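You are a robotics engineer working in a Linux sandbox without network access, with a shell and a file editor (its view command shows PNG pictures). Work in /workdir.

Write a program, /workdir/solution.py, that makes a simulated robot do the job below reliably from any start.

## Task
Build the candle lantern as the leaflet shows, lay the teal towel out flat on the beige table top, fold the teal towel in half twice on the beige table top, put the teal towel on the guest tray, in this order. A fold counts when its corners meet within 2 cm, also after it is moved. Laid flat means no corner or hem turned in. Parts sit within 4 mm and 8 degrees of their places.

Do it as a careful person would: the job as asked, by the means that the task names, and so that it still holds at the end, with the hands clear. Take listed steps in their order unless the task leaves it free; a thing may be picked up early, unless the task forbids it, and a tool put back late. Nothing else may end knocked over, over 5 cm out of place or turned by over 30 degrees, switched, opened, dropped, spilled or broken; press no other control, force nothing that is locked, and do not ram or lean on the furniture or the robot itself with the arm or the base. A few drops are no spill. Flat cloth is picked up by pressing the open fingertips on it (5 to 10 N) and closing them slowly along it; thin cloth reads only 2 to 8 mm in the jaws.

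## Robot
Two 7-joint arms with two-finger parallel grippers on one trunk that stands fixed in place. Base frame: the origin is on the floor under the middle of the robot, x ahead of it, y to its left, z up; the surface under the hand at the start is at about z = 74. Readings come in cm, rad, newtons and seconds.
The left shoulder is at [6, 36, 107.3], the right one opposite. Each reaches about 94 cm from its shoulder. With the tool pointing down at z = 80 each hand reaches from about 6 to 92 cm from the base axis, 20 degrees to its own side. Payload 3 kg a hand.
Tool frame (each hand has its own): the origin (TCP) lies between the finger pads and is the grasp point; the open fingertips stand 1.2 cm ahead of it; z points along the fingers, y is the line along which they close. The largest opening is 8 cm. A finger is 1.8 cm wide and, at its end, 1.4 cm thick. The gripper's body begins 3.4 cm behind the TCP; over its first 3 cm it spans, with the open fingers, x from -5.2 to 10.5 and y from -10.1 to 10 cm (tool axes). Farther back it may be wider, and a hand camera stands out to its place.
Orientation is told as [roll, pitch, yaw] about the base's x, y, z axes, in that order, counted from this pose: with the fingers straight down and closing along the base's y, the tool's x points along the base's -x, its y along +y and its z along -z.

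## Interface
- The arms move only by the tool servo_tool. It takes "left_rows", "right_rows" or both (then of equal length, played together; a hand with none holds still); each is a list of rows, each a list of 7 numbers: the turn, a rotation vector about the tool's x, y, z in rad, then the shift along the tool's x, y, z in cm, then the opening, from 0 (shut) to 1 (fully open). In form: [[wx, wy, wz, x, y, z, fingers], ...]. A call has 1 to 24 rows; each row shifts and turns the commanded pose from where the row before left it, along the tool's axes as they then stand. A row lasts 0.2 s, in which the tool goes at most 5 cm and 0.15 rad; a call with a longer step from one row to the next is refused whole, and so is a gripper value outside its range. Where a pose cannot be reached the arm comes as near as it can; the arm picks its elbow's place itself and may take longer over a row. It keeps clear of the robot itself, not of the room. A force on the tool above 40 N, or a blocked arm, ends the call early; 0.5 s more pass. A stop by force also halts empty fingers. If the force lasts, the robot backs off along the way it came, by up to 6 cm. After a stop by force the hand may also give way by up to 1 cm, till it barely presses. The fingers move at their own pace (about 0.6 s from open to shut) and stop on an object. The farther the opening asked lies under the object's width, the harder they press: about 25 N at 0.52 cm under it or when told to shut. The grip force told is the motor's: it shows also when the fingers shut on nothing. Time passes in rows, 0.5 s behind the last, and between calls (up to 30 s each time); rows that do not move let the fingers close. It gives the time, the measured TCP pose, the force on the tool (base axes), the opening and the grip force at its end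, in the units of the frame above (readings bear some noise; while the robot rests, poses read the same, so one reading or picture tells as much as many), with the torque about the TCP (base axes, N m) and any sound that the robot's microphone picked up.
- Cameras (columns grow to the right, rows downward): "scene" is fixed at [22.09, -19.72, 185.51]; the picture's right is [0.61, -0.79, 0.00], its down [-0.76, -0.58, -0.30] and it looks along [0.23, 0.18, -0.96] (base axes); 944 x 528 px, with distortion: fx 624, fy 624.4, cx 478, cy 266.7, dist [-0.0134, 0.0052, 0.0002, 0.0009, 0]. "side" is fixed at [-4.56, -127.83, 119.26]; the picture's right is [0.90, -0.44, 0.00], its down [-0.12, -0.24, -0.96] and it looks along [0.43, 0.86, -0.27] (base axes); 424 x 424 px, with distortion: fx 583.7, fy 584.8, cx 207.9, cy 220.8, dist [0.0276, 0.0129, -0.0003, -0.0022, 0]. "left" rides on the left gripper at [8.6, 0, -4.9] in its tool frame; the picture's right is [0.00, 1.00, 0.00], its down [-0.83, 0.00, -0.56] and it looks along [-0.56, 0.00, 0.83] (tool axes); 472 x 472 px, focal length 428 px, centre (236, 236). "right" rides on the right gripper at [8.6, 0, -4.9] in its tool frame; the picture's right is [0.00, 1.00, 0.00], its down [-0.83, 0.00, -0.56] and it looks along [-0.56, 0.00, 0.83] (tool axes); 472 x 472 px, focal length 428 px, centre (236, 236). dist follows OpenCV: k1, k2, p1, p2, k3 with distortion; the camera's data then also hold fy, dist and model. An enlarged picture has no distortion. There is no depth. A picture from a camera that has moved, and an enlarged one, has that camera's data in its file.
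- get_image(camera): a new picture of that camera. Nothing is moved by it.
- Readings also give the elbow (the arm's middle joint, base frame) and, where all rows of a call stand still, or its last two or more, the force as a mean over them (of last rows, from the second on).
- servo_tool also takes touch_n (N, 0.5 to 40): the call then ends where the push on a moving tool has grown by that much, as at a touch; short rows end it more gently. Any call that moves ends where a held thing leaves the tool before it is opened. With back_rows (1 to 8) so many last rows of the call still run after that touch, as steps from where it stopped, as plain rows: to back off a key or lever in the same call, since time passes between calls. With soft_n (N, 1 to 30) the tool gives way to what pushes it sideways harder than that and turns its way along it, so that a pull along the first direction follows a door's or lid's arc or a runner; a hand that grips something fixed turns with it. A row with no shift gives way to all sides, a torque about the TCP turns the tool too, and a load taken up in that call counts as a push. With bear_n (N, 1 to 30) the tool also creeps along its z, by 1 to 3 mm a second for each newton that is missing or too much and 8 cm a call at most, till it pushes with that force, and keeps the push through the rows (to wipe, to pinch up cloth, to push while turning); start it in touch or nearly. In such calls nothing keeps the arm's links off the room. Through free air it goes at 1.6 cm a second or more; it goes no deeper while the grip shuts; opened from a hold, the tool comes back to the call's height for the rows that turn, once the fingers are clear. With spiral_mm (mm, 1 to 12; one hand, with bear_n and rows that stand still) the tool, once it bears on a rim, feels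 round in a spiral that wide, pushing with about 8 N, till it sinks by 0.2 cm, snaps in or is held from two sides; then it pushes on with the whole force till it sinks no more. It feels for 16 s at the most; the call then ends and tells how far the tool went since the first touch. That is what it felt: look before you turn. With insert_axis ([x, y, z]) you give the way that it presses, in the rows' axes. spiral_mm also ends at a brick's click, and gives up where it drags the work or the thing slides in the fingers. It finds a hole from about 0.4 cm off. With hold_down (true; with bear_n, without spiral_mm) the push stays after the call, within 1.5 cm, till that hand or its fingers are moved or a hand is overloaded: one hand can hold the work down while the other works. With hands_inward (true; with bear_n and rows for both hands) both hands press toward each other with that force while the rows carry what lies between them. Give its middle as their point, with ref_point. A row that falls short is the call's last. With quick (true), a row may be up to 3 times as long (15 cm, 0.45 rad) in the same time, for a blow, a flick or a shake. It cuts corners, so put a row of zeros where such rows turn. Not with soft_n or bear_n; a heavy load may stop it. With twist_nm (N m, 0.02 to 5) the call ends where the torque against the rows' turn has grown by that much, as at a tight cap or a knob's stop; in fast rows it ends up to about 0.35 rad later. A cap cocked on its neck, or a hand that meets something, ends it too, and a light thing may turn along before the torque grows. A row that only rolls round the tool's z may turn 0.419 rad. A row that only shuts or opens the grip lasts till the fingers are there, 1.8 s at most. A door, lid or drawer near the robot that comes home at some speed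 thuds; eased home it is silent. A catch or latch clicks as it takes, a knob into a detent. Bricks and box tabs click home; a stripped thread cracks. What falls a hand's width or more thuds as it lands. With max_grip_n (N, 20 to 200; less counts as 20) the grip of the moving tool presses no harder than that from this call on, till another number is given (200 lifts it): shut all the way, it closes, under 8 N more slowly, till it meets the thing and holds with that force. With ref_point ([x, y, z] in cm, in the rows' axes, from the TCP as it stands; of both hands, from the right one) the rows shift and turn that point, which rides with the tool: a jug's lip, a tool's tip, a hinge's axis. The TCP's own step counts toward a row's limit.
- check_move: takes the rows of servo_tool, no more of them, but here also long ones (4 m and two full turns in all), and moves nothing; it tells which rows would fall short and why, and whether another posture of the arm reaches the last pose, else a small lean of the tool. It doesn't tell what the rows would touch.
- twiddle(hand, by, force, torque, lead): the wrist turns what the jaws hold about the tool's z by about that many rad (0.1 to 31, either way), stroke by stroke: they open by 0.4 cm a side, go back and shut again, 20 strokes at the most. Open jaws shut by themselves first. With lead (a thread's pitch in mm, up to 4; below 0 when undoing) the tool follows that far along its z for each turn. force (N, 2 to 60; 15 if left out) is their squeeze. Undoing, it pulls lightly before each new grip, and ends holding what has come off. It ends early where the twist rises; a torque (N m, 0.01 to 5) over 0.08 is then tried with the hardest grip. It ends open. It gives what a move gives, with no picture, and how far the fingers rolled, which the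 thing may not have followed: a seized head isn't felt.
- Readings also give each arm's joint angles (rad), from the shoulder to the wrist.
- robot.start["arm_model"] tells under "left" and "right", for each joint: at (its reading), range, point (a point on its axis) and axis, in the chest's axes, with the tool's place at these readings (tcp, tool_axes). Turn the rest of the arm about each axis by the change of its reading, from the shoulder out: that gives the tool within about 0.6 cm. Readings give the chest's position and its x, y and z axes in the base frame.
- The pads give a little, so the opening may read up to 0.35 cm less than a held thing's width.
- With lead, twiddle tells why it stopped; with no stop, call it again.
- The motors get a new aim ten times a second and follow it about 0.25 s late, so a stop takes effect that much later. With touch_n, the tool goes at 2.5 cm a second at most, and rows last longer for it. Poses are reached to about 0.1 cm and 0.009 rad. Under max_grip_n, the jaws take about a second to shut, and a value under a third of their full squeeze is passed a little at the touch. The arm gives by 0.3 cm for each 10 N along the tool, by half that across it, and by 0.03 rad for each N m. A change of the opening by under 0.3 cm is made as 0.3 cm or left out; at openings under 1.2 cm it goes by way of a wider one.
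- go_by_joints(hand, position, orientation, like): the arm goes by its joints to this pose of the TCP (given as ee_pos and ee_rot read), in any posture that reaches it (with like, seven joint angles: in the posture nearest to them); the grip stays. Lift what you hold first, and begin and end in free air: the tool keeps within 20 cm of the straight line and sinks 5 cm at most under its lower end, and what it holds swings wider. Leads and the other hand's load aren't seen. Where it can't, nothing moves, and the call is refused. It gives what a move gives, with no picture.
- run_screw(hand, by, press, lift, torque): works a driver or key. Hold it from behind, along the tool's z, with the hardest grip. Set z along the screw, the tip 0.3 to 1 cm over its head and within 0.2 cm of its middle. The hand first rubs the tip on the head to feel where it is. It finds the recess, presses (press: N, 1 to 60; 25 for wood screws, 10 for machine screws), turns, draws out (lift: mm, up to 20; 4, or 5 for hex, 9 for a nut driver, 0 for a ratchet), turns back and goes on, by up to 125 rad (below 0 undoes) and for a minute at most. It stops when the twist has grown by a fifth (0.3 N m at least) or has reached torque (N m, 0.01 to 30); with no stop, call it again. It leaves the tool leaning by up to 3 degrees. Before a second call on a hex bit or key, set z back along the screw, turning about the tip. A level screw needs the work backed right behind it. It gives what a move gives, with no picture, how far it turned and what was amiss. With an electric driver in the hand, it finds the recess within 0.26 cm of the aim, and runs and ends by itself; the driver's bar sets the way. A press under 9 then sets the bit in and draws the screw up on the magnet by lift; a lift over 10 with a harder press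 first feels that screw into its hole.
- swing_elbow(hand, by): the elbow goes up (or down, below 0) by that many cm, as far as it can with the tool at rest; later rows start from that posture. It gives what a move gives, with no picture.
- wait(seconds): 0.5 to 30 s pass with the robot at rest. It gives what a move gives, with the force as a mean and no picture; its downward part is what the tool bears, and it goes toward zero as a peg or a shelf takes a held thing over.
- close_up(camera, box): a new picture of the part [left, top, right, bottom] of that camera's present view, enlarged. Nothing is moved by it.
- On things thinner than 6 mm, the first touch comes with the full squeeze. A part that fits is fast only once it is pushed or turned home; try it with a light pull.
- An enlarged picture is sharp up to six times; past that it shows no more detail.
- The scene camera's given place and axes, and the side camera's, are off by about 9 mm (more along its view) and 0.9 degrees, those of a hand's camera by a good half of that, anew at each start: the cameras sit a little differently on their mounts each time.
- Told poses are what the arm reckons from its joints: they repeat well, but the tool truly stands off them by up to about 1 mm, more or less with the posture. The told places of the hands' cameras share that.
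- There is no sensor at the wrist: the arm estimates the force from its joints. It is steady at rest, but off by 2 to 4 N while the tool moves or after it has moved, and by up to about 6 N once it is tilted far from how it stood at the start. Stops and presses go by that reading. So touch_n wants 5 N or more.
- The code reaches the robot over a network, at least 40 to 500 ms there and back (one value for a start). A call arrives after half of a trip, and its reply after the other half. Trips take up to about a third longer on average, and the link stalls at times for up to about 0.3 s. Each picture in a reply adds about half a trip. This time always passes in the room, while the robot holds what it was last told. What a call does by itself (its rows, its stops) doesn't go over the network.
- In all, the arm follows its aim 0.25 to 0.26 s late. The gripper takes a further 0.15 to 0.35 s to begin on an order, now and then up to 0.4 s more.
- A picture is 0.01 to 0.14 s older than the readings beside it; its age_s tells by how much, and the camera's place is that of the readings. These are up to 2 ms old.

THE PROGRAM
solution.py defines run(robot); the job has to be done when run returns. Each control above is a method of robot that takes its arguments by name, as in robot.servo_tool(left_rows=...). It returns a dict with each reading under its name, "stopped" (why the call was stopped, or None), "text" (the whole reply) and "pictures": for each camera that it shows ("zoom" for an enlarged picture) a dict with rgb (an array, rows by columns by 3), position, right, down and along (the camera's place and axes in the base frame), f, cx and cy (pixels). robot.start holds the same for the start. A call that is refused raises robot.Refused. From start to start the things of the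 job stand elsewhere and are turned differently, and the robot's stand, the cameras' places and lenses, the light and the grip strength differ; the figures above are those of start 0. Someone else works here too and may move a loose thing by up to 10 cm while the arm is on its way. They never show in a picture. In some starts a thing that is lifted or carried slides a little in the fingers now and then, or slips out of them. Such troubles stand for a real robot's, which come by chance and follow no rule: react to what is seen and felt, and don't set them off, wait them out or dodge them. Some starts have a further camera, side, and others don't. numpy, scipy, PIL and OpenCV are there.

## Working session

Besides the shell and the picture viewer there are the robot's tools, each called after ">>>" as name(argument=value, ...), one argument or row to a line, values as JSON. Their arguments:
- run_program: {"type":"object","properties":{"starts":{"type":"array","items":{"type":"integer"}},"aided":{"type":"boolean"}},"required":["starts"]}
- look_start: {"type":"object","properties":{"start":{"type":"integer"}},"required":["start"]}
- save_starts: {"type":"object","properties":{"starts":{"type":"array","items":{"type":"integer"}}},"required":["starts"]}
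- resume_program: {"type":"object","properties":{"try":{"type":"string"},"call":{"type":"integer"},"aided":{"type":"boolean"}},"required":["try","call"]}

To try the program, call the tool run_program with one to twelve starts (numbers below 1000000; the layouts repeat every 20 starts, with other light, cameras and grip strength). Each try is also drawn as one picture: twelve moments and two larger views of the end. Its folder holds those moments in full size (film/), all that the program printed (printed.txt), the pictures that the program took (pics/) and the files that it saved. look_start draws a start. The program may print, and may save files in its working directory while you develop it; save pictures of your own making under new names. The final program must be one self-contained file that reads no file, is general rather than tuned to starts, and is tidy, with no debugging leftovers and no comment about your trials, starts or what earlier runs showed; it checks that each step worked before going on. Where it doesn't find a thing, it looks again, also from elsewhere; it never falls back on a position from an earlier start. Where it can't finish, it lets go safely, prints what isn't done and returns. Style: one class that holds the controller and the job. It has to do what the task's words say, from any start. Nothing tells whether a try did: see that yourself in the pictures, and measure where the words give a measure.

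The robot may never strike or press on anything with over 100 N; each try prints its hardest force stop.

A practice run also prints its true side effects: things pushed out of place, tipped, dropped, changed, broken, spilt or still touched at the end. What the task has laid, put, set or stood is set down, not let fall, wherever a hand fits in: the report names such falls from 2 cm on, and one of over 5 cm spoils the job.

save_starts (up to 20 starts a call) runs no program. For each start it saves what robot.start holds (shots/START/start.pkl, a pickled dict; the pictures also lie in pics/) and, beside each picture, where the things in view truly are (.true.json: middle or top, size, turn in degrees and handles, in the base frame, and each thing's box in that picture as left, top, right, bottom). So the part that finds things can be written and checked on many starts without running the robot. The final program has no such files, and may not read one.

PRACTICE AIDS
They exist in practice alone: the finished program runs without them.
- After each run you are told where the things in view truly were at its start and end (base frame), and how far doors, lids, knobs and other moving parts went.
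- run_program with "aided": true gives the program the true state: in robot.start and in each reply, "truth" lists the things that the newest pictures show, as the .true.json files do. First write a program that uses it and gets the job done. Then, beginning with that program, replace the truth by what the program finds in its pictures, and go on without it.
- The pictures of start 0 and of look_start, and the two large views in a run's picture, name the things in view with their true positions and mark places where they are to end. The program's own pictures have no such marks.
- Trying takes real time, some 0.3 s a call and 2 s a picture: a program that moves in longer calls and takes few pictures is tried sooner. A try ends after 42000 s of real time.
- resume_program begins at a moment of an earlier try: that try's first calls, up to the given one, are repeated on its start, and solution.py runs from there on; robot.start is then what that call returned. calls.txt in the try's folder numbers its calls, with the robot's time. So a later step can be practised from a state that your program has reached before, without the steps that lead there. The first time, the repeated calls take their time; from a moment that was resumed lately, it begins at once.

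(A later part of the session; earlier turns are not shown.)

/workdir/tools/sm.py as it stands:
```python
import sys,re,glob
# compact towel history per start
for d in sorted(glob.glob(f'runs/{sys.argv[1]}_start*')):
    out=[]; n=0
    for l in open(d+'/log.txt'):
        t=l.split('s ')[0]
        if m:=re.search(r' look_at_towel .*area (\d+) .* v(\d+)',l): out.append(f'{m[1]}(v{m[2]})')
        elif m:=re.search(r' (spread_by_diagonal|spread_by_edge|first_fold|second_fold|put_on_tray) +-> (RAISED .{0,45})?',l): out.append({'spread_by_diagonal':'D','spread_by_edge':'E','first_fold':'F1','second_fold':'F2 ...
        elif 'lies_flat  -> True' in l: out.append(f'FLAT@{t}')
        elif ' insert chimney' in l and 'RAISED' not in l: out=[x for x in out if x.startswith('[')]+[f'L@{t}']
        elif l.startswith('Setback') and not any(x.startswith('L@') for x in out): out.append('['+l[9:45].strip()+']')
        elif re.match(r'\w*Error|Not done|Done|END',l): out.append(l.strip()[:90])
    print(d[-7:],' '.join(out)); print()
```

>>> run_program(
  starts=[60,61,62,64,65,67,68,70,73,74,75,78],
  aided=true,
)

```text
start 60: the program ran to its end; ended at 961 s after 436 calls; force stops 1, the hardest at 40 N; side effects: gt towel is still touched; picture: runs/041_start60/film.png
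truly, at the start (base frame, cm): brass candle cup middle [47.4, 36.3, 75.1], turned 120.0 degrees; votive candle middle [33.4, 17.6, 76.7], turned 42.0 degrees; amber glass chimney middle [50.2, 21.9, 78.2], turned -113.0 degrees; teal towel middle [50.0, -12.5, 76.1], its own corners [[43.2, -10.2, 74.3], [52.0, 0.4, 75.0], [60.7, -22.1, 74.3], [38.8, -16.4, 75.2]], 27% lying open; beige table top top [63.4, -14.0, 74.0], turned -90.0 degrees; guest tray top [46.9, -48.5, 74.6], turned -90.0 degrees; leaflet middle [84.0, 0.4, 87.3], turned -92.0 degrees; guest tray middle [50.4, -48.5, 75.1], turned -90.0 degrees
truly, at the end (base frame, cm): brass candle cup middle [64.0, -48.5, 75.7], turned -6.0 degrees; votive candle middle [64.0, -48.4, 77.7], turned 43.0 degrees; amber glass chimney middle [64.1, -48.4, 79.2], turned -113.0 degrees; teal towel middle [54.2, -4.0, 100.9], its own corners [[60.2, -7.5, 81.8], [53.9, -7.2, 102.0], [57.6, 0.6, 92.7], [54.4, 19.7, 107.6]], 15% lying open; beige table top top [63.4, -14.0, 74.0], turned -90.0 degrees; guest tray top [47.1, -48.7, 74.6], turned -90.0 degrees; leaflet middle [84.1, 0.4, 87.3], turned -92.0 degrees

start 61: the program ran to its end; ended at 1011 s after 417 calls; force stops 0; side effects: none; picture: runs/041_start61/film.png
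truly, at the start (base frame, cm): brass candle cup middle [36.4, 31.9, 75.1], turned 126.0 degrees; votive candle middle [48.8, 30.5, 76.7], turned -69.0 degrees; amber glass chimney middle [63.9, 37.5, 78.2], turned 77.0 degrees; teal towel middle [49.1, -7.9, 76.0], its own corners [[45.3, -1.7, 74.3], [59.5, 0.4, 74.8], [49.2, -21.9, 74.3], [38.0, -3.1, 75.2]], 29% lying open; beige table top top [63.4, -9.0, 74.0], turned -90.0 degrees; guest tray top [46.9, -43.5, 74.6], turned -90.0 degrees; leaflet middle [81.0, 9.8, 87.3], turned -75.0 degrees; guest tray middle [50.4, -43.5, 75.1], turned -90.0 degrees
truly, at the end (base frame, cm): brass candle cup middle [64.0, -43.5, 75.7], turned 125.0 degrees; votive candle middle [64.0, -43.5, 77.7], turned -79.0 degrees; amber glass chimney middle [64.1, -43.5, 79.2], turned 76.0 degrees; teal towel middle [46.3, -45.1, 75.9], its own corners [[58.0, -36.9, 75.5], [56.8, -38.5, 75.2], [56.3, -40.0, 74.9], [54.9, -37.6, 77.1]], 29% lying open; beige table top top [63.4, -9.0, 74.0], turned -90.0 degrees; guest tray top [46.9, -43.5, 74.6], turned -90.0 degrees; guest tray middle [50.4, -43.5, 75.1], turned -90.0 degrees

start 62: the program ran to its end; ended at 1003 s after 464 calls; force stops 3, the hardest at 58 N; side effects: none; picture: runs/041_start62/film.png
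truly, at the start (base frame, cm): brass candle cup middle [40.5, 36.3, 75.1], turned -168.0 degrees; votive candle middle [52.4, 40.1, 76.7], turned -110.0 degrees; amber glass chimney middle [54.3, 27.2, 78.2], turned 126.0 degrees; teal towel middle [45.5, -5.3, 76.0], its own corners [[39.1, -2.5, 74.3], [48.8, 7.4, 74.8], [53.6, -18.0, 74.3], [35.5, -8.2, 76.0]], 29% lying open; beige table top top [58.4, -4.0, 74.0], turned -90.0 degrees; guest tray top [41.9, -38.5, 74.6], turned -90.0 degrees; guest tray middle [45.4, -38.5, 75.1], turned -90.0 degrees; leaflet middle [75.9, 7.2, 87.3], turned -103.0 degrees
truly, at the end (base frame, cm): brass candle cup middle [58.9, -38.4, 75.7], turned -122.0 degrees; votive candle middle [59.0, -38.4, 77.7], turned -51.0 degrees; amber glass chimney middle [58.8, -38.4, 79.2], turned 126.0 degrees; teal towel middle [41.8, -37.7, 75.9], its own corners [[53.1, -30.5, 76.1], [52.8, -30.9, 75.5], [52.4, -31.7, 74.9], [51.6, -32.5, 77.9]], 26% lying open; beige table top top [58.4, -4.0, 74.0], turned -90.0 degrees; guest tray top [41.9, -38.5, 74.6], turned -90.0 degrees; guest tray middle [45.4, -38.5, 75.1], turned -90.0 degrees

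start 64: the program ran to its end; ended at 961 s after 439 calls; force stops 1, the hardest at 40 N; side effects: gt towel is still touched; picture: runs/041_start64/film.png
truly, at the start (base frame, cm): brass candle cup middle [37.8, 37.5, 75.1], turned -103.0 degrees; votive candle middle [43.5, 45.8, 76.7], turned -49.0 degrees; amber glass chimney middle [55.9, 36.1, 78.2], turned 3.0 degrees; teal towel middle [41.7, 2.3, 76.0], its own corners [[37.0, 6.9, 74.3], [49.7, 12.5, 74.7], [45.2, -13.3, 74.3], [30.0, 3.9, 74.8]], 29% lying open; beige table top top [58.4, 1.0, 74.0], turned -90.0 degrees; guest tray top [41.9, -33.5, 74.6], turned -90.0 degrees; guest tray middle [45.4, -33.5, 75.1], turned -90.0 degrees; leaflet middle [76.2, 13.8, 87.3], turned -96.0 degrees
truly, at the end (base frame, cm): brass candle cup middle [58.9, -33.3, 75.7], turned -149.0 degrees; votive candle middle [59.0, -33.3, 77.7], turned -48.0 degrees; amber glass chimney middle [58.9, -33.3, 79.2], turned 3.0 degrees; teal towel middle [53.5, 7.4, 95.4], its own corners [[53.6, -14.2, 80.6], [52.6, -15.4, 106.6], [52.9, 28.9, 108.3], [50.0, 28.6, 82.9]], 10% lying open; beige table top top [58.4, 1.0, 74.0], turned -90.0 degrees; guest tray top [41.8, -33.5, 74.6], turned -90.0 degrees; leaflet middle [76.2, 13.8, 87.3], turned -96.0 degrees; guest tray middle [45.4, -33.4, 75.1], turned -90.0 degrees

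start 65: the program ran to its end; ended at 876 s after 400 calls; force stops 0; side effects: none; picture: runs/041_start65/film.png
truly, at the start (base frame, cm): brass candle cup middle [53.2, 52.3, 75.1], turned 73.0 degrees; votive candle middle [55.9, 35.4, 76.7], turned -9.0 degrees; amber glass chimney middle [45.7, 32.8, 78.2], turned -49.0 degrees; teal towel middle [61.1, -0.5, 75.9], its own corners [[54.0, 1.7, 74.3], [62.8, 13.3, 75.3], [72.0, -10.6, 74.3], [51.9, -15.5, 74.3]], 33% lying open; beige table top top [73.4, -4.0, 74.0], turned -90.0 degrees; guest tray top [56.9, -38.5, 74.6], turned -90.0 degrees; guest tray middle [60.4, -38.5, 75.1], turned -90.0 degrees; leaflet middle [89.9, -3.3, 87.3], turned -93.0 degrees
truly, at the end (base frame, cm): brass candle cup middle [74.0, -38.4, 75.7], turned -18.0 degrees; votive candle middle [74.1, -38.3, 77.7], turned -9.0 degrees; amber glass chimney middle [74.0, -38.3, 79.2], turned -49.0 degrees; teal towel middle [56.8, -39.1, 75.9], its own corners [[67.8, -36.0, 77.4], [68.0, -34.4, 74.9], [67.3, -32.2, 75.1], [70.0, -36.8, 76.2]], 27% lying open; beige table top top [73.4, -4.0, 74.0], turned -90.0 degrees; guest tray top [56.9, -38.5, 74.6], turned -90.0 degrees; guest tray middle [60.4, -38.5, 75.1], turned -90.0 degrees

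start 67: the program ran to its end; ended at 938 s after 401 calls; force stops 4, the hardest at 72 N; side effects: none; picture: runs/041_start67/film.png
truly, at the start (base frame, cm): brass candle cup middle [59.7, 17.0, 75.1], turned -93.0 degrees; votive candle middle [41.6, 44.1, 76.7], turned 171.0 degrees; amber glass chimney middle [46.7, 36.1, 78.2], turned 180.0 degrees; teal towel middle [53.8, -9.6, 75.9], its own corners [[49.5, -3.7, 74.3], [62.4, 0.8, 76.3], [55.7, -24.0, 74.3], [37.8, -14.4, 74.3]], 31% lying open; beige table top top [68.4, -4.0, 74.0], turned -90.0 degrees; guest tray top [51.9, -38.5, 74.6], turned -90.0 degrees; guest tray middle [55.4, -38.5, 75.1], turned -90.0 degrees; leaflet middle [87.8, -5.0, 87.3], turned -91.0 degrees
truly, at the end (base frame, cm): brass candle cup middle [69.0, -38.6, 75.7], turned -93.0 degrees; votive candle middle [69.1, -38.6, 77.7], turned -132.0 degrees; amber glass chimney middle [69.1, -38.7, 79.2], turned 180.0 degrees; teal towel middle [47.7, -1.2, 75.2], its own corners [[40.1, 10.6, 75.2], [40.3, 10.6, 75.7], [59.1, -4.0, 74.3], [40.7, 10.0, 74.5]], 30% lying open; beige table top top [68.4, -4.0, 74.0], turned -90.0 degrees; guest tray top [51.9, -38.5, 74.6], turned -90.0 degrees; guest tray middle [55.4, -38.5, 75.1], turned -90.0 degrees

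start 68: the program ran to its end; ended at 841 s after 361 calls; force stops 0; side effects: none; picture: runs/041_start68/film.png
truly, at the start (base frame, cm): brass candle cup middle [31.5, 19.7, 75.1], turned 111.0 degrees; votive candle middle [56.5, 39.4, 76.7], turned -72.0 degrees; amber glass chimney middle [45.5, 51.8, 78.2], turned -46.0 degrees; teal towel middle [45.7, 2.8, 75.9], its own corners [[39.6, 6.0, 74.3], [48.4, 15.5, 74.8], [53.3, -9.6, 74.3], [33.1, -0.5, 75.0]], 29% lying open; beige table top top [58.4, 1.0, 74.0], turned -90.0 degrees; guest tray top [41.9, -33.5, 74.6], turned -90.0 degrees; guest tray middle [45.4, -33.5, 75.1], turned -90.0 degrees; leaflet middle [77.2, 6.5, 87.3], turned -101.0 degrees
truly, at the end (base frame, cm): brass candle cup middle [58.9, -33.5, 75.7], turned 111.0 degrees; votive candle middle [58.9, -33.6, 77.7], turned -72.0 degrees; amber glass chimney middle [58.8, -33.6, 79.2], turned -45.0 degrees; teal towel middle [41.0, -33.4, 75.8], its own corners [[50.0, -24.0, 75.8], [51.6, -25.8, 75.8], [50.4, -25.8, 76.9], [50.6, -26.3, 74.9]], 27% lying open; beige table top top [58.4, 1.0, 74.0], turned -90.0 degrees; guest tray top [41.9, -33.5, 74.6], turned -90.0 degrees; guest tray middle [45.4, -33.5, 75.1], turned -90.0 degrees

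start 70: the program ran to its end; ended at 962 s after 425 calls; force stops 0; side effects: gt towel is still touched; picture: runs/041_start70/film.png
truly, at the start (base frame, cm): brass candle cup middle [50.5, 28.9, 75.1], turned -127.0 degrees; votive candle middle [41.0, 12.2, 76.7], turned 88.0 degrees; amber glass chimney middle [61.8, 31.3, 78.2], turned 113.0 degrees; teal towel middle [63.0, -11.5, 76.0], its own corners [[57.1, -7.6, 74.3], [67.6, 0.5, 74.9], [69.2, -24.4, 74.3], [50.4, -13.1, 75.1]], 28% lying open; beige table top top [68.4, -14.0, 74.0], turned -90.0 degrees; guest tray top [51.9, -48.5, 74.6], turned -90.0 degrees; leaflet middle [84.4, -2.3, 87.3], turned -86.0 degrees; guest tray middle [55.4, -48.5, 75.1], turned -90.0 degrees
truly, at the end (base frame, cm): brass candle cup middle [69.0, -48.4, 75.7], turned -127.0 degrees; votive candle middle [69.1, -48.4, 77.7], turned 87.0 degrees; amber glass chimney middle [69.0, -48.4, 79.2], turned 112.0 degrees; teal towel middle [73.0, -0.2, 91.6], its own corners [[74.6, 17.1, 87.2], [70.7, 23.5, 87.9], [74.1, -18.8, 77.5], [74.2, -24.7, 99.4]], 21% lying open; beige table top top [68.4, -14.0, 74.0], turned -90.0 degrees; guest tray top [51.9, -48.5, 74.6], turned -90.0 degrees; leaflet middle [85.4, -2.4, 87.3], turned -87.0 degrees; guest tray middle [55.4, -48.5, 75.1], turned -90.0 degrees

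start 73: the program ran to its end; ended at 922 s after 385 calls; force stops 0; side effects: none; picture: runs/041_start73/film.png
truly, at the start (base frame, cm): brass candle cup middle [51.8, 30.7, 75.1], turned 145.0 degrees; votive candle middle [63.9, 39.0, 76.7], turned -90.0 degrees; amber glass chimney middle [66.3, 54.0, 78.2], turned -74.0 degrees; teal towel middle [73.6, -1.9, 76.1], its own corners [[69.1, 3.1, 74.3], [79.7, 10.4, 75.8], [79.8, -11.1, 74.3], [61.0, -4.3, 77.3]], 29% lying open; beige table top top [78.4, 1.0, 74.0], turned -90.0 degrees; guest tray top [61.9, -33.5, 74.6], turned -90.0 degrees; guest tray middle [65.4, -33.5, 75.1], turned -90.0 degrees; leaflet middle [90.8, 5.3, 87.3], turned -89.0 degrees
truly, at the end (base frame, cm): brass candle cup middle [78.7, -33.8, 75.7], turned 147.0 degrees; votive candle middle [78.7, -33.7, 77.7], turned -89.0 degrees; amber glass chimney middle [78.8, -33.8, 79.2], turned -143.0 degrees; teal towel middle [61.4, -33.7, 75.9], its own corners [[72.6, -26.0, 75.5], [73.6, -28.6, 75.2], [71.1, -29.4, 76.7], [71.4, -27.3, 74.9]], 27% lying open; beige table top top [78.4, 1.0, 74.0], turned -90.0 degrees; guest tray top [61.7, -33.6, 74.6], turned -90.0 degrees; guest tray middle [65.3, -33.6, 75.1], turned -90.0 degrees

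start 74: the program ran to its end; ended at 962 s after 427 calls; force stops 5, the hardest at 81 N; side effects: gt towel is still touched; picture: runs/041_start74/film.png
truly, at the start (base frame, cm): brass candle cup middle [54.2, 28.6, 75.1], turned -85.0 degrees; votive candle middle [71.6, 33.5, 76.7], turned 105.0 degrees; amber glass chimney middle [69.9, 23.5, 78.2], turned -22.0 degrees; teal towel middle [70.1, -18.7, 76.0], its own corners [[66.2, -13.2, 74.3], [80.2, -9.8, 75.0], [71.9, -34.5, 74.3], [56.8, -17.1, 77.0]], 30% lying open; beige table top top [78.4, -14.0, 74.0], turned -90.0 degrees; guest tray top [61.9, -48.5, 74.6], turned -90.0 degrees; guest tray middle [65.4, -48.5, 75.1], turned -90.0 degrees
truly, at the end (base frame, cm): brass candle cup middle [79.3, -48.1, 75.7], turned -81.0 degrees; votive candle middle [79.4, -48.2, 77.7], turned -164.0 degrees; amber glass chimney middle [79.5, -48.1, 79.2], turned -20.0 degrees; teal towel middle [83.3, -0.6, 89.2], its own corners [[82.5, 21.6, 74.5], [83.2, 21.5, 104.1], [83.6, -22.8, 101.8], [81.5, -22.8, 76.0]], 12% lying open; beige table top top [78.4, -14.0, 74.0], turned -90.0 degrees; guest tray top [62.2, -48.3, 74.6], turned -90.0 degrees; leaflet middle [96.0, -10.1, 87.3], turned -90.0 degrees; guest tray middle [65.7, -48.3, 75.1], turned -90.0 degrees

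start 75: the program ran to its end; ended at 905 s after 401 calls; force stops 0; side effects: none; picture: runs/041_start75/film.png
truly, at the start (base frame, cm): brass candle cup middle [52.6, 32.7, 75.1], turned 36.0 degrees; votive candle middle [59.1, 41.0, 76.7], turned 94.0 degrees; amber glass chimney middle [72.5, 33.5, 78.2], turned -124.0 degrees; teal towel middle [56.8, -3.9, 75.9], its own corners [[50.5, -0.8, 74.3], [60.2, 9.0, 75.1], [65.2, -15.9, 74.3], [43.7, -15.6, 74.3]], 33% lying open; beige table top top [73.4, 1.0, 74.0], turned -90.0 degrees; guest tray top [56.9, -33.5, 74.6], turned -90.0 degrees; guest tray middle [60.4, -33.5, 75.1], turned -90.0 degrees; leaflet middle [91.1, -2.4, 87.3], turned -96.0 degrees
truly, at the end (base frame, cm): brass candle cup middle [74.0, -33.3, 75.7], turned 5.0 degrees; votive candle middle [74.1, -33.3, 77.7], turned 110.0 degrees; amber glass chimney middle [74.0, -33.3, 79.2], turned -124.0 degrees; teal towel middle [54.6, 3.3, 76.0], its own corners [[49.1, 11.1, 74.3], [54.7, 2.0, 74.4], [51.6, -0.1, 74.3], [51.7, 10.9, 74.3]], 24% lying open; beige table top top [73.4, 1.0, 74.0], turned -90.0 degrees; guest tray top [56.9, -33.5, 74.6], turned -90.0 degrees; guest tray middle [60.4, -33.5, 75.1], turned -90.0 degrees

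start 78: the program ran to its end; ended at 931 s after 403 calls; force stops 0; side effects: none; picture: runs/041_start78/film.png
truly, at the start (base frame, cm): brass candle cup middle [45.7, 14.0, 75.1], turned 26.0 degrees; votive candle middle [77.5, 14.0, 76.7], turned 110.0 degrees; amber glass chimney middle [68.1, 30.9, 78.2], turned -30.0 degrees; teal towel middle [64.9, -14.2, 76.1], its own corners [[61.0, -8.5, 74.3], [74.8, -5.3, 75.4], [67.1, -28.9, 74.3], [53.9, -10.4, 75.0]], 28% lying open; beige table top top [73.4, -14.0, 74.0], turned -90.0 degrees; guest tray top [56.9, -48.5, 74.6], turned -90.0 degrees; guest tray middle [60.4, -48.5, 75.1], turned -90.0 degrees
truly, at the end (base frame, cm): brass candle cup middle [73.9, -48.4, 75.7], turned 25.0 degrees; votive candle middle [74.0, -48.4, 77.7], turned 110.0 degrees; amber glass chimney middle [73.9, -48.4, 79.2], turned -30.0 degrees; teal towel middle [56.2, -46.9, 75.8], its own corners [[67.9, -40.6, 76.2], [69.1, -43.0, 75.5], [66.8, -43.9, 76.7], [67.3, -41.3, 75.2]], 28% lying open; beige table top top [73.4, -14.0, 74.0], turned -90.0 degrees; guest tray top [56.9, -48.5, 74.6], turned -90.0 degrees; guest tray middle [60.4, -48.5, 75.1], turned -90.0 degrees
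```

```bash
cd /workdir; python3 tools/sm.py 041; python3 tools/fd.py 041
```

```text
start60 L@188 355(v39) D 540(v46) E 1283(v47) FLAT@366 674(v48) F1 376(v49) F2 355(v50) TRAY 343(v53) D 717(v59) E 1271(v60) E 1286(v61) FLAT@678 673(v62) F1 353(v63) F2 336(v64) TRAY 325(v67) D TimeoutError: cap END 961.3 real 7024

start61 [the candle is no longer where it was] L@265 355(v46) D 779(v52) D 586(v64) D 864(v72) E 1093(v73) E 1301(v74) FLAT@904 679(v75) F1 374(v76) F2 377(v77) TRAY END 1010.4 real 6872

start62 [the cup is no longer where it was] [stopped in row 5 (left hand): the fo] [the fingers met something on the way] [the fingers met something on the way] [the fingers met something on the way] L@275 374(v57) D 746(v61) E 1016(v62) E 1291(v63) FLAT@454 680(v64) F1 366(v65) F2 357(v66) D 800(v76) D 673(v82) E 1296(v83) FLAT@906 675(v84) F1 354(v85) F2 358(v86) TRAY END 1002.6 real 6684

start64 [the chimney is no longer where it wa] L@244 369(v45) D!stopped in row 3 (left hand): the held thing! 382(v47) D 731(v51) E!stopped in row 6 (right hand): the held thing! 361(v52) D 468(v61) D 428(v74) E 639(v75) E 1199(v76) E 1238(v77) E TimeoutError: cap END 960.6 real 6694

start65 L@202 434(v42) D 734(v46) E 1292(v47) FLAT@312 675(v48) F1 F2!the towel slipped out of the fingers! 285(v49) D 720(v56) E!stopped in row 4 (right hand): the held thing! 436(v57) D 730(v64) E 1224(v65) E 1268(v66) FLAT@771 679(v67) F1 378(v68) F2 359(v69) TRAY!the folded towel measures 25.2 by 17.7 cm! END 875.8 real 5986

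start67 L@231 406(v41) D 699(v46) E 1267(v47) FLAT@373 663(v48) F1 386(v49) F2!the folded towel measures 23.2 by 19.6 cm! 380(v50) D 541(v61) E 637(v62) E 1127(v63) E 1256(v64) E 1277(v65) FLAT@861 674(v66) F1 392(v67) F2!the folded towel measures 23.3 by 20.0 cm! END 938.1 real 6139

start68 [the candle is no longer where it was] L@216 366(v43) D 848(v51) E 1294(v52) FLAT@432 675(v53) F1 379(v54) F2 359(v55) TRAY 353(v57) D 783(v64) E 1298(v65) FLAT@739 686(v66) F1 367(v67) F2 361(v68) TRAY END 840.8 real 5695

start70 L@180 358(v39) D 525(v47) D 479(v56) E 746(v57) E 1293(v58) FLAT@624 702(v59) F1 380(v60) F2 372(v61) TRAY 361(v64) D 663(v71) D TimeoutError: cap END 961.5 real 7294

start73 L@248 403(v47) D 356(v61) D 676(v70) E 1067(v71) E 1298(v72) FLAT@818 681(v73) F1 365(v74) F2 359(v75) TRAY END 921.2 real 7070

start74 [the cup is no longer where it was] L@262 386(v46) D 753(v51) E 1269(v52) E 1289(v53) FLAT@441 679(v54) F1 F2!the towel slipped out of the fingers! 429(v55) D 711(v62) D 488(v74) E 730(v75) E 1157(v76) E TimeoutError: cap END 962.0 real 6770

start75 [stopped in row 8 (left hand): the he] [the candle is no longer where it was] L@247 427(v48) D 686(v52) D!stopped in row 6 (right hand): the held thing! 307(v60) D 541(v70) E 1062(v71) E 1241(v72) E 1290(v73) FLAT@828 703(v74) F1 F2!the towel slipped out of the fingers! END 905.4 real 6695

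start78 L@183 365(v38) D 735(v44) E 1280(v45) FLAT@336 674(v46) F1 372(v47) F2 363(v48) TRAY!the folded towel measures 25.3 by 17.0 cm! 353(v51) D 758(v59) E 999(v60) D 673(v64) E 1130(v65) E 1295(v66) FLAT@832 684(v67) F1 366(v68) F2 371(v69) TRAY END 931.1 real 6555

041_60 v47 ps-0.08 ne0.54 fa0.29 ma4.6 en4.23 ap10.59 ga3.2
     half n[-1.3  0.7] f[-1.6  2.4] z[0.3 0.9 0.9 0.3] | L2[-1.2  0.8] L3[-2.2  1.9] L4[-1.1 -1.0] z[0.3 0.6 0.6 2.5] S2.2 D3.1 tray D3.0
041_60 v61 ps-0.2 ne0.47 fa0.68 ma4.6 en4.94 ap10.3 ga3.2
     half n[-1.3 -0.1] f[-1.5  0.7] z[0.3 1.3 0.9 0.6] | L2[-1.1 -0.1] L3[-0.8  0.4] L4[ 0.7 -1.3] z[0.3 0.9 1.4 2.3] S2.6 D2.2 tray D2.2
041_61 v74 ps-0.09 ne0.46 fa0.56 ma4.6 en5.06 ap10.97 ga5.5
     half n[-1.2  0.4] f[-1.6  2.8] z[0.3 1.7 0.3 0.5] | L2[-1.3  0.3] L3[-2.4  1.5] L4[-1.3 -2.2] z[0.3 0.8 1.3 2.7] S2.5 D3.9 tray D3.5
041_62 v63 ps-0.14 ne0.63 fa0.33 ma5.0 en5.56 ap10.52 ga3.2
     half n[-1.5  0.2] f[-1.7  1.3] z[0.5 0.9 0.8 0.5] | L2[-1.4  0.2] L3[0.9 1.5] L4[3.0 0.2] z[0.4 0.7 1.3 2.4] S3.5 D4.4
041_62 v83 ps-0.12 ne0.64 fa0.26 ma4.2 en5.21 ap11.3 ga3.2
     half n[-0.9  0.1] f[-0.6  1.6] z[0.3 1.3 0.9 0.3] | L2[-0.9  0.3] L3[-1.2  0.7] L4[ 0.9 -1.3] z[0.3 1.0 1.5 3.3] S3.0 D2.9 tray D2.5
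041_65 v47 ps-0.09 ne0.55 fa0.65 ma4.2 en4.8 ap10.28 ga5.5
     half n[-1.3  1.0] f[0.7 5.5] z[0.3 1.2 0.6 0.3] | L2[-1.3  1.0] L3[24.9  4.8] L4[29.2  2.2] z[0.3 1.1 3.6 0.3] S5.6 D30.6
041_65 v66 ps-0.19 ne0.54 fa0.63 ma4.6 en5.24 ap10.3 ga5.5
     half n[-2.2 -1.6] f[-2.6  2.3] z[0.3 0.3 0.3 0.3] | L2[-2.3 -1.7] L3[1.2 2.0] L4[ 0.8 -0.9] z[0.3 0.6 1.9 2.9] S1.9 D5.1 tray D5.3
041_67 v47 ps-0.17 ne0.55 fa0.59 ma5.0 en5.16 ap10.68 ga3.2
     half n[-0.7  0.8] f[-0.7  2.5] z[0.3 0.6 0.3 0.3] | L2[-0.7  0.8] L3[-0.5  0.3] L4[ 18.2 -14.5] z[0.3 0.7 2.8 0.3] S19.4 D24.3
041_67 v65 ps-0.14 ne0.51 fa0.22 ma4.2 en5.4 ap11.16 ga3.2
     half n[-0.6  0.5] f[-0.9  1.4] z[0.5 1.2 0.6 0.3] | L2[-0.6  0.6] L3[-0.4  0.6] L4[ 19.0 -13.2] z[0.5 1.2 1.7 0.3] S20.0 D24.0
041_68 v52 ps-0.17 ne0.45 fa0.37 ma4.6 en4.56 ap10.4 ga3.2
     half n[-1.1  0.5] f[-1.4  1.9] z[0.3 0.6 0.3 0.4] | L2[-1.2  0.5] L3[-1.1  2.4] L4[0.0 0.0] z[0.3 0.7 1.6 2.8] S2.3 D2.7 tray D2.3
041_68 v65 ps-0.19 ne0.51 fa0.36 ma4.6 en5.26 ap11.39 ga5.5
     half n[-2.3 -0.2] f[-2.0  2.0] z[0.3 1.4 0.9 0.3] | L2[-2.3 -0.1] L3[-0.2  1.8] L4[ 0.0 -0.2] z[0.3 1.2 0.9 2.6] S2.6 D2.8 tray D2.4
041_70 v58 ps-0.16 ne0.46 fa0.31 ma4.6 en4.99 ap11.1 ga5.5
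     half n[-2.0 -0.2] f[-2.3  2.3] z[0.4 1.3 0.4 0.5] | L2[-2.2 -0.2] L3[0.1 1.2] L4[ 1.2 -0.9] z[0.3 1.1 1.2 2.3] S3.3 D3.4 tray D3.6
041_73 v72 ps-0.14 ne0.49 fa0.26 ma5.0 en4.96 ap10.44 ga5.5
     half n[-1.6  1.2] f[-2.0  2.0] z[0.3 1.1 1.8 0.3] | L2[-1.6  1.3] L3[0.5 2.4] L4[ 1.8 -0.4] z[0.3 0.9 0.8 2.3] S2.9 D3.8 tray D3.7
041_74 v53 ps-0.09 ne0.46 fa0.61 ma4.6 en5.47 ap10.2 ga3.2
     half n[-2.4 -3.0] f[-3.4  4.0] z[0.3 0.3 0.4 0.3] | L2[-2.6 -2.9] L3[24.4  2.3] L4[26.4 -1.4] z[0.3 0.3 3.4 4.2] S4.6 D29.0
041_75 v73 ps-0.18 ne0.53 fa0.66 ma5.0 en5.04 ap10.36 ga3.2
     half n[-2.4 -0.1] f[-2.8  3.1] z[0.3 1.5 0.3 0.8] | L2[-2.5 -0.1] L3[25.1  2.6] L4[25.0 -1.1] z[0.3 1.5 3.2 3.9] S2.5 D27.7
041_78 v45 ps-0.12 ne0.57 fa0.62 ma4.2 en5.68 ap11.22 ga3.2
     half n[-1.4 -0.0] f[-1.8  2.1] z[0.3 1.3 0.9 0.3] | L2[-1.5 -0.1] L3[-0.4  2.3] L4[-0.1 -0.5] z[0.3 0.9 1.3 2.9] S1.8 D2.8 tray D2.9
041_78 v66 ps-0.18 ne0.61 fa0.55 ma5.0 en5.21 ap10.63 ga5.5
     half n[-1.4  0.3] f[-1.5  2.4] z[0.4 1.8 0.8 0.8] | L2[-1.5  0.5] L3[0.5 2.0] L4[ 2.0 -0.4] z[0.3 1.4 1.1 2.3] S3.0 D3.6 tray D3.5
```

```bash
cd /workdir && cat > tools/f2.py <<'E'
import sys,re,glob,json,numpy as np
np.set_printoptions(precision=1,suppress=True,floatmode='fixed',linewidth=200)
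def vs(s): return [np.array(v.split(),float) for v in re.findall(r'\[([-\d. ]+)\]',s)]
for run in sys.argv[1:]:
 for d in sorted(glob.glob(f'runs/{run}_start*')):
    L=open(d+'/log.txt').read().split('\n')
    for i,l in enumerate(L):
        if not l.startswith('DATA'): continue
        r=json.loads(l[5:]); K=np.array(r['K'])
        if r['tag']=='flat':
            o=np.argsort(K[:,1]); b=sorted(o[:2],key=lambda i:K[i,0]); t=sorted(o[2:],key=lambda i:K[i,0]); O=[b[0],t[0],t[1],b[1]]; P=r
        if r['tag']=='half': i0=i; H=K[O]
        if r['tag']=='packet':
            blk=L[i0:i]; pin=[x for x in blk if ' pinch ' in x]; rel=[x for x in blk if ' release ' in x]; to=[x for x in blk if ' turn_out ' in x]
            if not to: continue
            print(d[-2:],'v',r.get('v'),{k:P[k] for k in('margin','end','apex','gape') if k in P}, 'half L1..4',*[h[:2] for h in H])
            for nm,x in(('pinch',pin[0]),('rel',rel[0]),('out',to[0])):
                a,b=x.split('|'); C=np.array(vs(a)[-4:])[O]; T=vs(b)[::2]; g=re.findall(r' g(\S+)',b)
                if nm!='out': h=T[0]*[1,1,0]
                print(f'   {nm:6s} L{T[0]} R{T[1]} g{g} L3-h{C[2]-h} L4-h{C[3]-h}  dL1{(C[0]-H[0])[:2]} dL2{(C[1]-H[1])[:2]}', f'before: L3{(H[2]-h)[:2]} L4{(H[3]-h)[:2]}' if nm=='pinch' else f'L1-h{(C[0]-h)[:2]}')
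E
python3 tools/f2.py 041
```

```text
60 v 49 {'margin': 4.6, 'end': 4.23, 'apex': 10.59, 'gape': 3.2} half L1..4 [38.8  6.4] [37.6  7.2] [67.0  6.6] [68.4  4.1]
   pinch  L[64.3  3.9 77.3] R[ 63.2 -13.3  77.5] g['0.63', '0.76'] L3-h[0.8 2.7 4.5] L4-h[-0.1  0.3  1.8]  dL1[0.6 0.1] dL2[0.6 0.1] before: L3[2.7 2.7] L4[4.1 0.2]
   rel    L[44.1  5.3 78.3] R[ 43.0 -12.2  78.1] g['3.25', '3.17'] L3-h[0.0 2.3 5.8] L4-h[1.1 0.0 2.4]  dL1[ 0.8 -0.1] dL2[ 0.9 -0.1] L1-h[-4.5  1.0]
   out    L[38.9  5.6 86.3] R[ 37.7 -11.8  86.2] g['3.25', '3.18'] L3-h[-6.5  3.1  0.6] L4-h[-5.7  0.1  2.5]  dL1[ 0.8 -0.1] dL2[0.9 0.0] L1-h[-4.5  1.0]
60 v 63 {'margin': 4.6, 'end': 4.94, 'apex': 10.3, 'gape': 3.2} half L1..4 [38.8  7.5] [37.5  7.5] [67.0  6.9] [68.5  6.1]
   pinch  L[64.4  4.2 77.3] R[ 63.4 -12.8  77.4] g['0.48', '0.51'] L3-h[0.2 1.5 3.7] L4-h[0.0 1.4 2.3]  dL1[0.6 0.3] dL2[0.8 0.3] before: L3[2.6 2.7] L4[4.1 1.9]
   rel    L[45.0  5.4 78.2] R[ 44.0 -11.7  78.3] g['3.15', '3.19'] L3-h[-1.6  1.7  6.1] L4-h[-0.2  0.0  5.6]  dL1[0.9 0.1] dL2[1.1 0.1] L1-h[-5.3  2.2]
   out    L[39.7  5.7 86.2] R[ 38.7 -11.4  86.3] g['3.15', '3.19'] L3-h[-6.2  2.6  1.4] L4-h[-4.8  0.9  2.3]  dL1[0.8 0.1] dL2[1.0 0.1] L1-h[-5.4  2.2]
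61 v 76 {'margin': 4.6, 'end': 5.06, 'apex': 10.97, 'gape': 5.5} half L1..4 [32.7  7.2] [31.6  7.7] [60.9  6.7] [62.2  3.7]
   pinch  L[57.8  4.0 77.5] R[ 56.6 -13.2  77.4] g['0.67', '0.75'] L3-h[0.6 2.1 5.1] L4-h[-0.1 -0.2  2.0]  dL1[0.4 0.0] dL2[0.4 0.0] before: L3[3.1 2.7] L4[ 4.4 -0.3]
   rel    L[39.5  5.4 78.1] R[ 38.3 -12.1  78.3] g['5.47', '5.55'] L3-h[0.4 2.0 5.8] L4-h[ 1.3 -1.6  3.6]  dL1[ 0.4 -0.1] dL2[ 0.4 -0.1] L1-h[-6.4  1.7]
   out    L[33.1  5.8 86.2] R[ 31.8 -11.7  86.2] g['5.47', '5.55'] L3-h[-8.6  3.5  1.3] L4-h[-7.9 -0.3  2.7]  dL1[ 0.4 -0.1] dL2[ 0.2 -0.1] L1-h[-6.4  1.7]
62 v 65 {'margin': 5.0, 'end': 5.56, 'apex': 10.52, 'gape': 3.2} half L1..4 [28.9 10.1] [27.4 10.4] [57.0  9.9] [58.6  8.5]
   pinch  L[54.1  6.3 77.4] R[52.9 -9.8 77.5] g['0.5', '0.95'] L3-h[-0.3  2.5  5.3] L4-h[0.0 1.8 2.3]  dL1[0.6 0.3] dL2[0.6 0.3] before: L3[2.9 3.6] L4[4.5 2.2]
   rel    L[36.3  8.4 78.2] R[34.7 -8.8 78.2] g['3.17', '3.17'] L3-h[-0.1  2.5  5.4] L4-h[-0.1  1.3  3.1]  dL1[1.2 0.5] dL2[1.3 0.5] L1-h[-6.2  2.2]
   out    L[31.0  8.9 86.2] R[29.4 -8.4 86.2] g['3.17', '3.17'] L3-h[-5.2  3.6  1.3] L4-h[-3.2  2.2  2.4]  dL1[1.2 0.5] dL2[1.3 0.5] L1-h[-6.2  2.2]
62 v 85 {'margin': 4.2, 'end': 5.21, 'apex': 11.3, 'gape': 3.2} half L1..4 [28.8 10.3] [27.9 10.5] [57.6  9.7] [58.1  8.1]
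   pinch  L[54.5  6.9 77.5] R[53.6 -9.3 77.5] g['1.35', '0.68'] L3-h[1.8 1.8 4.8] L4-h[0.1 1.3 1.9]  dL1[0.3 0.1] dL2[0.3 0.2] before: L3[3.1 2.8] L4[3.6 1.2]
   rel    L[34.2  8.4 78.2] R[33.8 -9.0 78.1] g['3.25', '3.17'] L3-h[0.9 2.2 5.4] L4-h[1.3 0.6 2.7]  dL1[0.8 0.2] dL2[0.9 0.3] L1-h[-4.6  2.1]
   out    L[28.9  8.8 86.2] R[28.5 -8.6 86.1] g['3.25', '3.17'] L3-h[-5.7  2.8  1.5] L4-h[-3.8  0.6  3.3]  dL1[0.8 0.1] dL2[0.8 0.3] L1-h[-4.6  2.0]
65 v 68 {'margin': 4.6, 'end': 5.24, 'apex': 10.3, 'gape': 5.5} half L1..4 [41.4 10.5] [39.0  9.1] [68.5 10.0] [70.8  7.4]
   pinch  L[67.0  6.7 77.5] R[ 65.6 -10.3  77.4] g['0.7', '0.49'] L3-h[0.9 3.0 3.3] L4-h[-0.1  0.8  2.0]  dL1[0.4 0.0] dL2[0.3 0.1] before: L3[1.5 3.3] L4[3.8 0.7]
   rel    L[49.0  8.5 78.2] R[47.5 -8.7 78.3] g['5.49', '5.46'] L3-h[-1.6  3.1  5.1] L4-h[ 0.5 -0.6  5.2]  dL1[0.5 0.1] dL2[0.4 0.1] L1-h[-7.1  2.1]
   out    L[42.5  9.0 86.1] R[41.0 -8.2 86.3] g['5.49', '5.46'] L3-h[-5.7  4.0  1.9] L4-h[-6.4  1.1  2.9]  dL1[0.5 0.1] dL2[0.4 0.1] L1-h[-7.1  2.1]
67 v 49 {'margin': 5.0, 'end': 5.16, 'apex': 10.68, 'gape': 3.2} half L1..4 [40.3  9.8] [39.7 10.7] [69.3  9.5] [69.7  6.9]
   pinch  L[65.2  7.3 77.2] R[64.5 -9.9 77.3] g['1.44', '0.56'] L3-h[0.2 1.8 2.1] L4-h[ 0.3 -1.4  1.4]  dL1[0.6 0.3] dL2[0.6 0.3] before: L3[4.1 2.2] L4[ 4.5 -0.4]
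   rel    L[46.3  8.2 78.1] R[45.9 -9.3 78.2] g['3.2', '3.22'] L3-h[1.3 1.4 3.8] L4-h[ 12.3 -14.0   0.3]  dL1[1.4 0.4] dL2[1.4 0.4] L1-h[-4.6  2.0]
   out    L[41.0  8.5 86.1] R[40.7 -9.1 86.2] g['3.2', '3.24'] L3-h[-5.1  2.4  2.8] L4-h[ 12.1 -14.2   0.3]  dL1[1.4 0.4] dL2[1.4 0.4] L1-h[-4.6  2.0]
67 v 67 {'margin': 4.2, 'end': 5.4, 'apex': 11.16, 'gape': 3.2} half L1..4 [39.9  9.6] [39.3 10.1] [69.0  9.7] [69.8  8.3]
   pinch  L[66.0  7.1 77.3] R[65.4 -9.9 77.3] g['1.33', '0.65'] L3-h[0.5 2.2 2.5] L4-h[0.3 0.5 1.5]  dL1[0.7 0.4] dL2[0.6 0.4] before: L3[3.0 2.6] L4[3.8 1.2]
   rel    L[45.9  8.0 78.2] R[45.6 -9.4 78.3] g['3.04', '3.17'] L3-h[-1.0  2.2  5.9] L4-h[ 13.2 -12.0   0.3]  dL1[0.8 0.4] dL2[0.7 0.4] L1-h[-5.2  2.0]
   out    L[40.5  8.1 86.2] R[40.2 -9.3 86.2] g['3.04', '3.17'] L3-h[-5.6  2.6  1.7] L4-h[ 13.2 -12.0   0.3]  dL1[0.8 0.4] dL2[0.8 0.5] L1-h[-5.2  2.0]
68 v 54 {'margin': 4.6, 'end': 4.56, 'apex': 10.4, 'gape': 3.2} half L1..4 [28.9 15.0] [27.8 15.6] [57.1 14.6] [58.3 12.6]
   pinch  L[54.4 11.9 77.4] R[53.2 -5.2 77.5] g['0.71', '0.83'] L3-h[1.0 2.8 4.4] L4-h[-0.1  0.7  1.9]  dL1[ 0.4 -0.4] dL2[ 0.3 -0.4] before: L3[2.7 2.7] L4[3.9 0.7]
   rel    L[34.4 13.6 78.2] R[33.1 -3.8 78.2] g['2.85', '3.22'] L3-h[0.8 2.6 5.6] L4-h[1.2 0.5 2.7]  dL1[ 0.6 -0.4] dL2[ 0.5 -0.4] L1-h[-4.9  1.0]
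   out    L[29.2 14.0 86.3] R[27.8 -3.4 86.2] g['3.15', '3.22'] L3-h[-5.9  3.5  1.6] L4-h[-5.0  1.0  2.8]  dL1[ 0.5 -0.4] dL2[ 0.4 -0.4] L1-h[-5.0  1.0]
68 v 67 {'margin': 4.6, 'end': 5.26, 'apex': 11.39, 'gape': 5.5} half L1..4 [29.4 14.9] [27.1 14.9] [56.9 14.7] [58.7 12.6]
   pinch  L[54.9 11.4 77.4] R[53.8 -5.5 77.3] g['0.67', '0.64'] L3-h[-0.2  2.9  4.6] L4-h[0.0 1.3 2.0]  dL1[0.7 0.0] dL2[0.8 0.0] before: L3[2.0 3.3] L4[3.8 1.2]
   rel    L[36.8 12.9 78.3] R[35.7 -4.2 78.2] g['5.47', '5.54'] L3-h[-2.9  2.8  5.4] L4-h[0.7 0.8 3.3]  dL1[1.2 0.0] dL2[1.3 0.1] L1-h[-6.2  2.0]
   out    L[30.4 13.4 86.3] R[29.2 -3.7 86.2] g['5.47', '5.54'] L3-h[-6.3  3.8  0.9] L4-h[-6.2  1.8  2.6]  dL1[1.2 0.0] dL2[1.2 0.1] L1-h[-6.2  2.0]
70 v 60 {'margin': 4.6, 'end': 4.99, 'apex': 11.1, 'gape': 5.5} half L1..4 [39.7  7.4] [37.7  7.4] [67.2  6.9] [69.3  4.4]
   pinch  L[65.3  3.7 77.2] R[ 64.3 -12.9  77.3] g['0.55', '0.5'] L3-h[0.5 2.9 3.2] L4-h[-0.2  0.6  2.0]  dL1[ 0.4 -0.2] dL2[ 0.3 -0.1] before: L3[1.9 3.2] L4[4.0 0.7]
   rel    L[47.3  5.4 78.2] R[ 46.1 -12.2  78.2] g['5.45', '5.5'] L3-h[-1.3  2.3  5.0] L4-h[ 0.1 -0.6  4.8]  dL1[ 0.4 -0.2] dL2[ 0.3 -0.2] L1-h[-7.2  1.8]
   out    L[40.8  5.7 86.2] R[ 39.7 -11.8  86.3] g['5.45', '5.5'] L3-h[-7.0  3.0  1.2] L4-h[-6.1  0.8  2.3]  dL1[ 0.4 -0.2] dL2[ 0.2 -0.2] L1-h[-7.2  1.8]
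73 v 74 {'margin': 5.0, 'end': 4.96, 'apex': 10.44, 'gape': 5.5} half L1..4 [45.4 14.5] [43.9 15.8] [73.3 14.3] [75.1 12.1]
   pinch  L[70.7 11.8 77.2] R[69.2 -5.3 77.2] g['0.46', '0.7'] L3-h[0.2 1.7 5.1] L4-h[ 0.1 -0.1  3.3]  dL1[0.7 0.0] dL2[0.7 0.1] before: L3[2.6 2.5] L4[4.4 0.3]
   rel    L[53.3 13.4 78.2] R[51.7 -3.9 78.2] g['5.56', '5.54'] L3-h[-2.5  2.0  6.1] L4-h[-1.7 -0.8  5.9]  dL1[0.8 0.0] dL2[0.9 0.1] L1-h[-7.1  1.1]
   out    L[46.8 14.0 86.2] R[45.2 -3.3 86.2] g['5.56', '5.54'] L3-h[-6.4  3.5  0.8] L4-h[-5.3  0.6  2.3]  dL1[0.8 0.0] dL2[0.8 0.1] L1-h[-7.1  1.1]
78 v 47 {'margin': 4.2, 'end': 5.68, 'apex': 11.22, 'gape': 3.2} half L1..4 [41.3  7.9] [39.9  8.0] [69.3  7.1] [70.9  4.8]
   pinch  L[67.0  4.3 77.4] R[ 65.0 -12.8  77.4] g['0.65', '1.1'] L3-h[1.0 2.6 3.6] L4-h[-0.2  0.4  1.8]  dL1[0.6 0.2] dL2[0.5 0.2] before: L3[2.3 2.8] L4[3.9 0.5]
   rel    L[47.5  6.5 78.2] R[ 45.4 -10.7  78.2] g['3.23', '3.23'] L3-h[-1.0  2.7  5.1] L4-h[ 1.3 -0.1  2.8]  dL1[ 1.3 -0.1] dL2[ 1.3 -0.1] L1-h[-4.9  1.3]
   out    L[42.2  7.1 86.2] R[ 40.1 -10.1  86.1] g['3.23', '3.23'] L3-h[-5.1  3.6  1.3] L4-h[-5.1  0.8  2.9]  dL1[ 1.3 -0.1] dL2[ 1.2 -0.1] L1-h[-4.9  1.3]
78 v 68 {'margin': 5.0, 'end': 5.21, 'apex': 10.63, 'gape': 5.5} half L1..4 [41.6  7.7] [40.2  8.1] [69.7  7.3] [71.0  4.8]
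   pinch  L[66.6  4.5 77.3] R[ 64.9 -12.8  77.5] g['0.61', '0.91'] L3-h[0.3 2.3 4.0] L4-h[ 0.2 -0.4  3.5]  dL1[0.4 0.0] dL2[0.4 0.1] before: L3[3.1 2.8] L4[4.4 0.3]
   rel    L[49.3  6.2 78.2] R[ 47.5 -11.3  78.1] g['5.55', '5.47'] L3-h[-2.2  2.4  5.3] L4-h[-1.7  0.1  4.9]  dL1[0.5 0.0] dL2[0.6 0.1] L1-h[-7.2  1.5]
   out    L[42.9  6.8 86.2] R[ 41.1 -10.7  86.1] g['5.55', '5.47'] L3-h[-6.5  3.4  1.1] L4-h[-5.2  0.9  2.3]  dL1[0.5 0.0] dL2[0.5 0.2] L1-h[-7.2  1.5]
```

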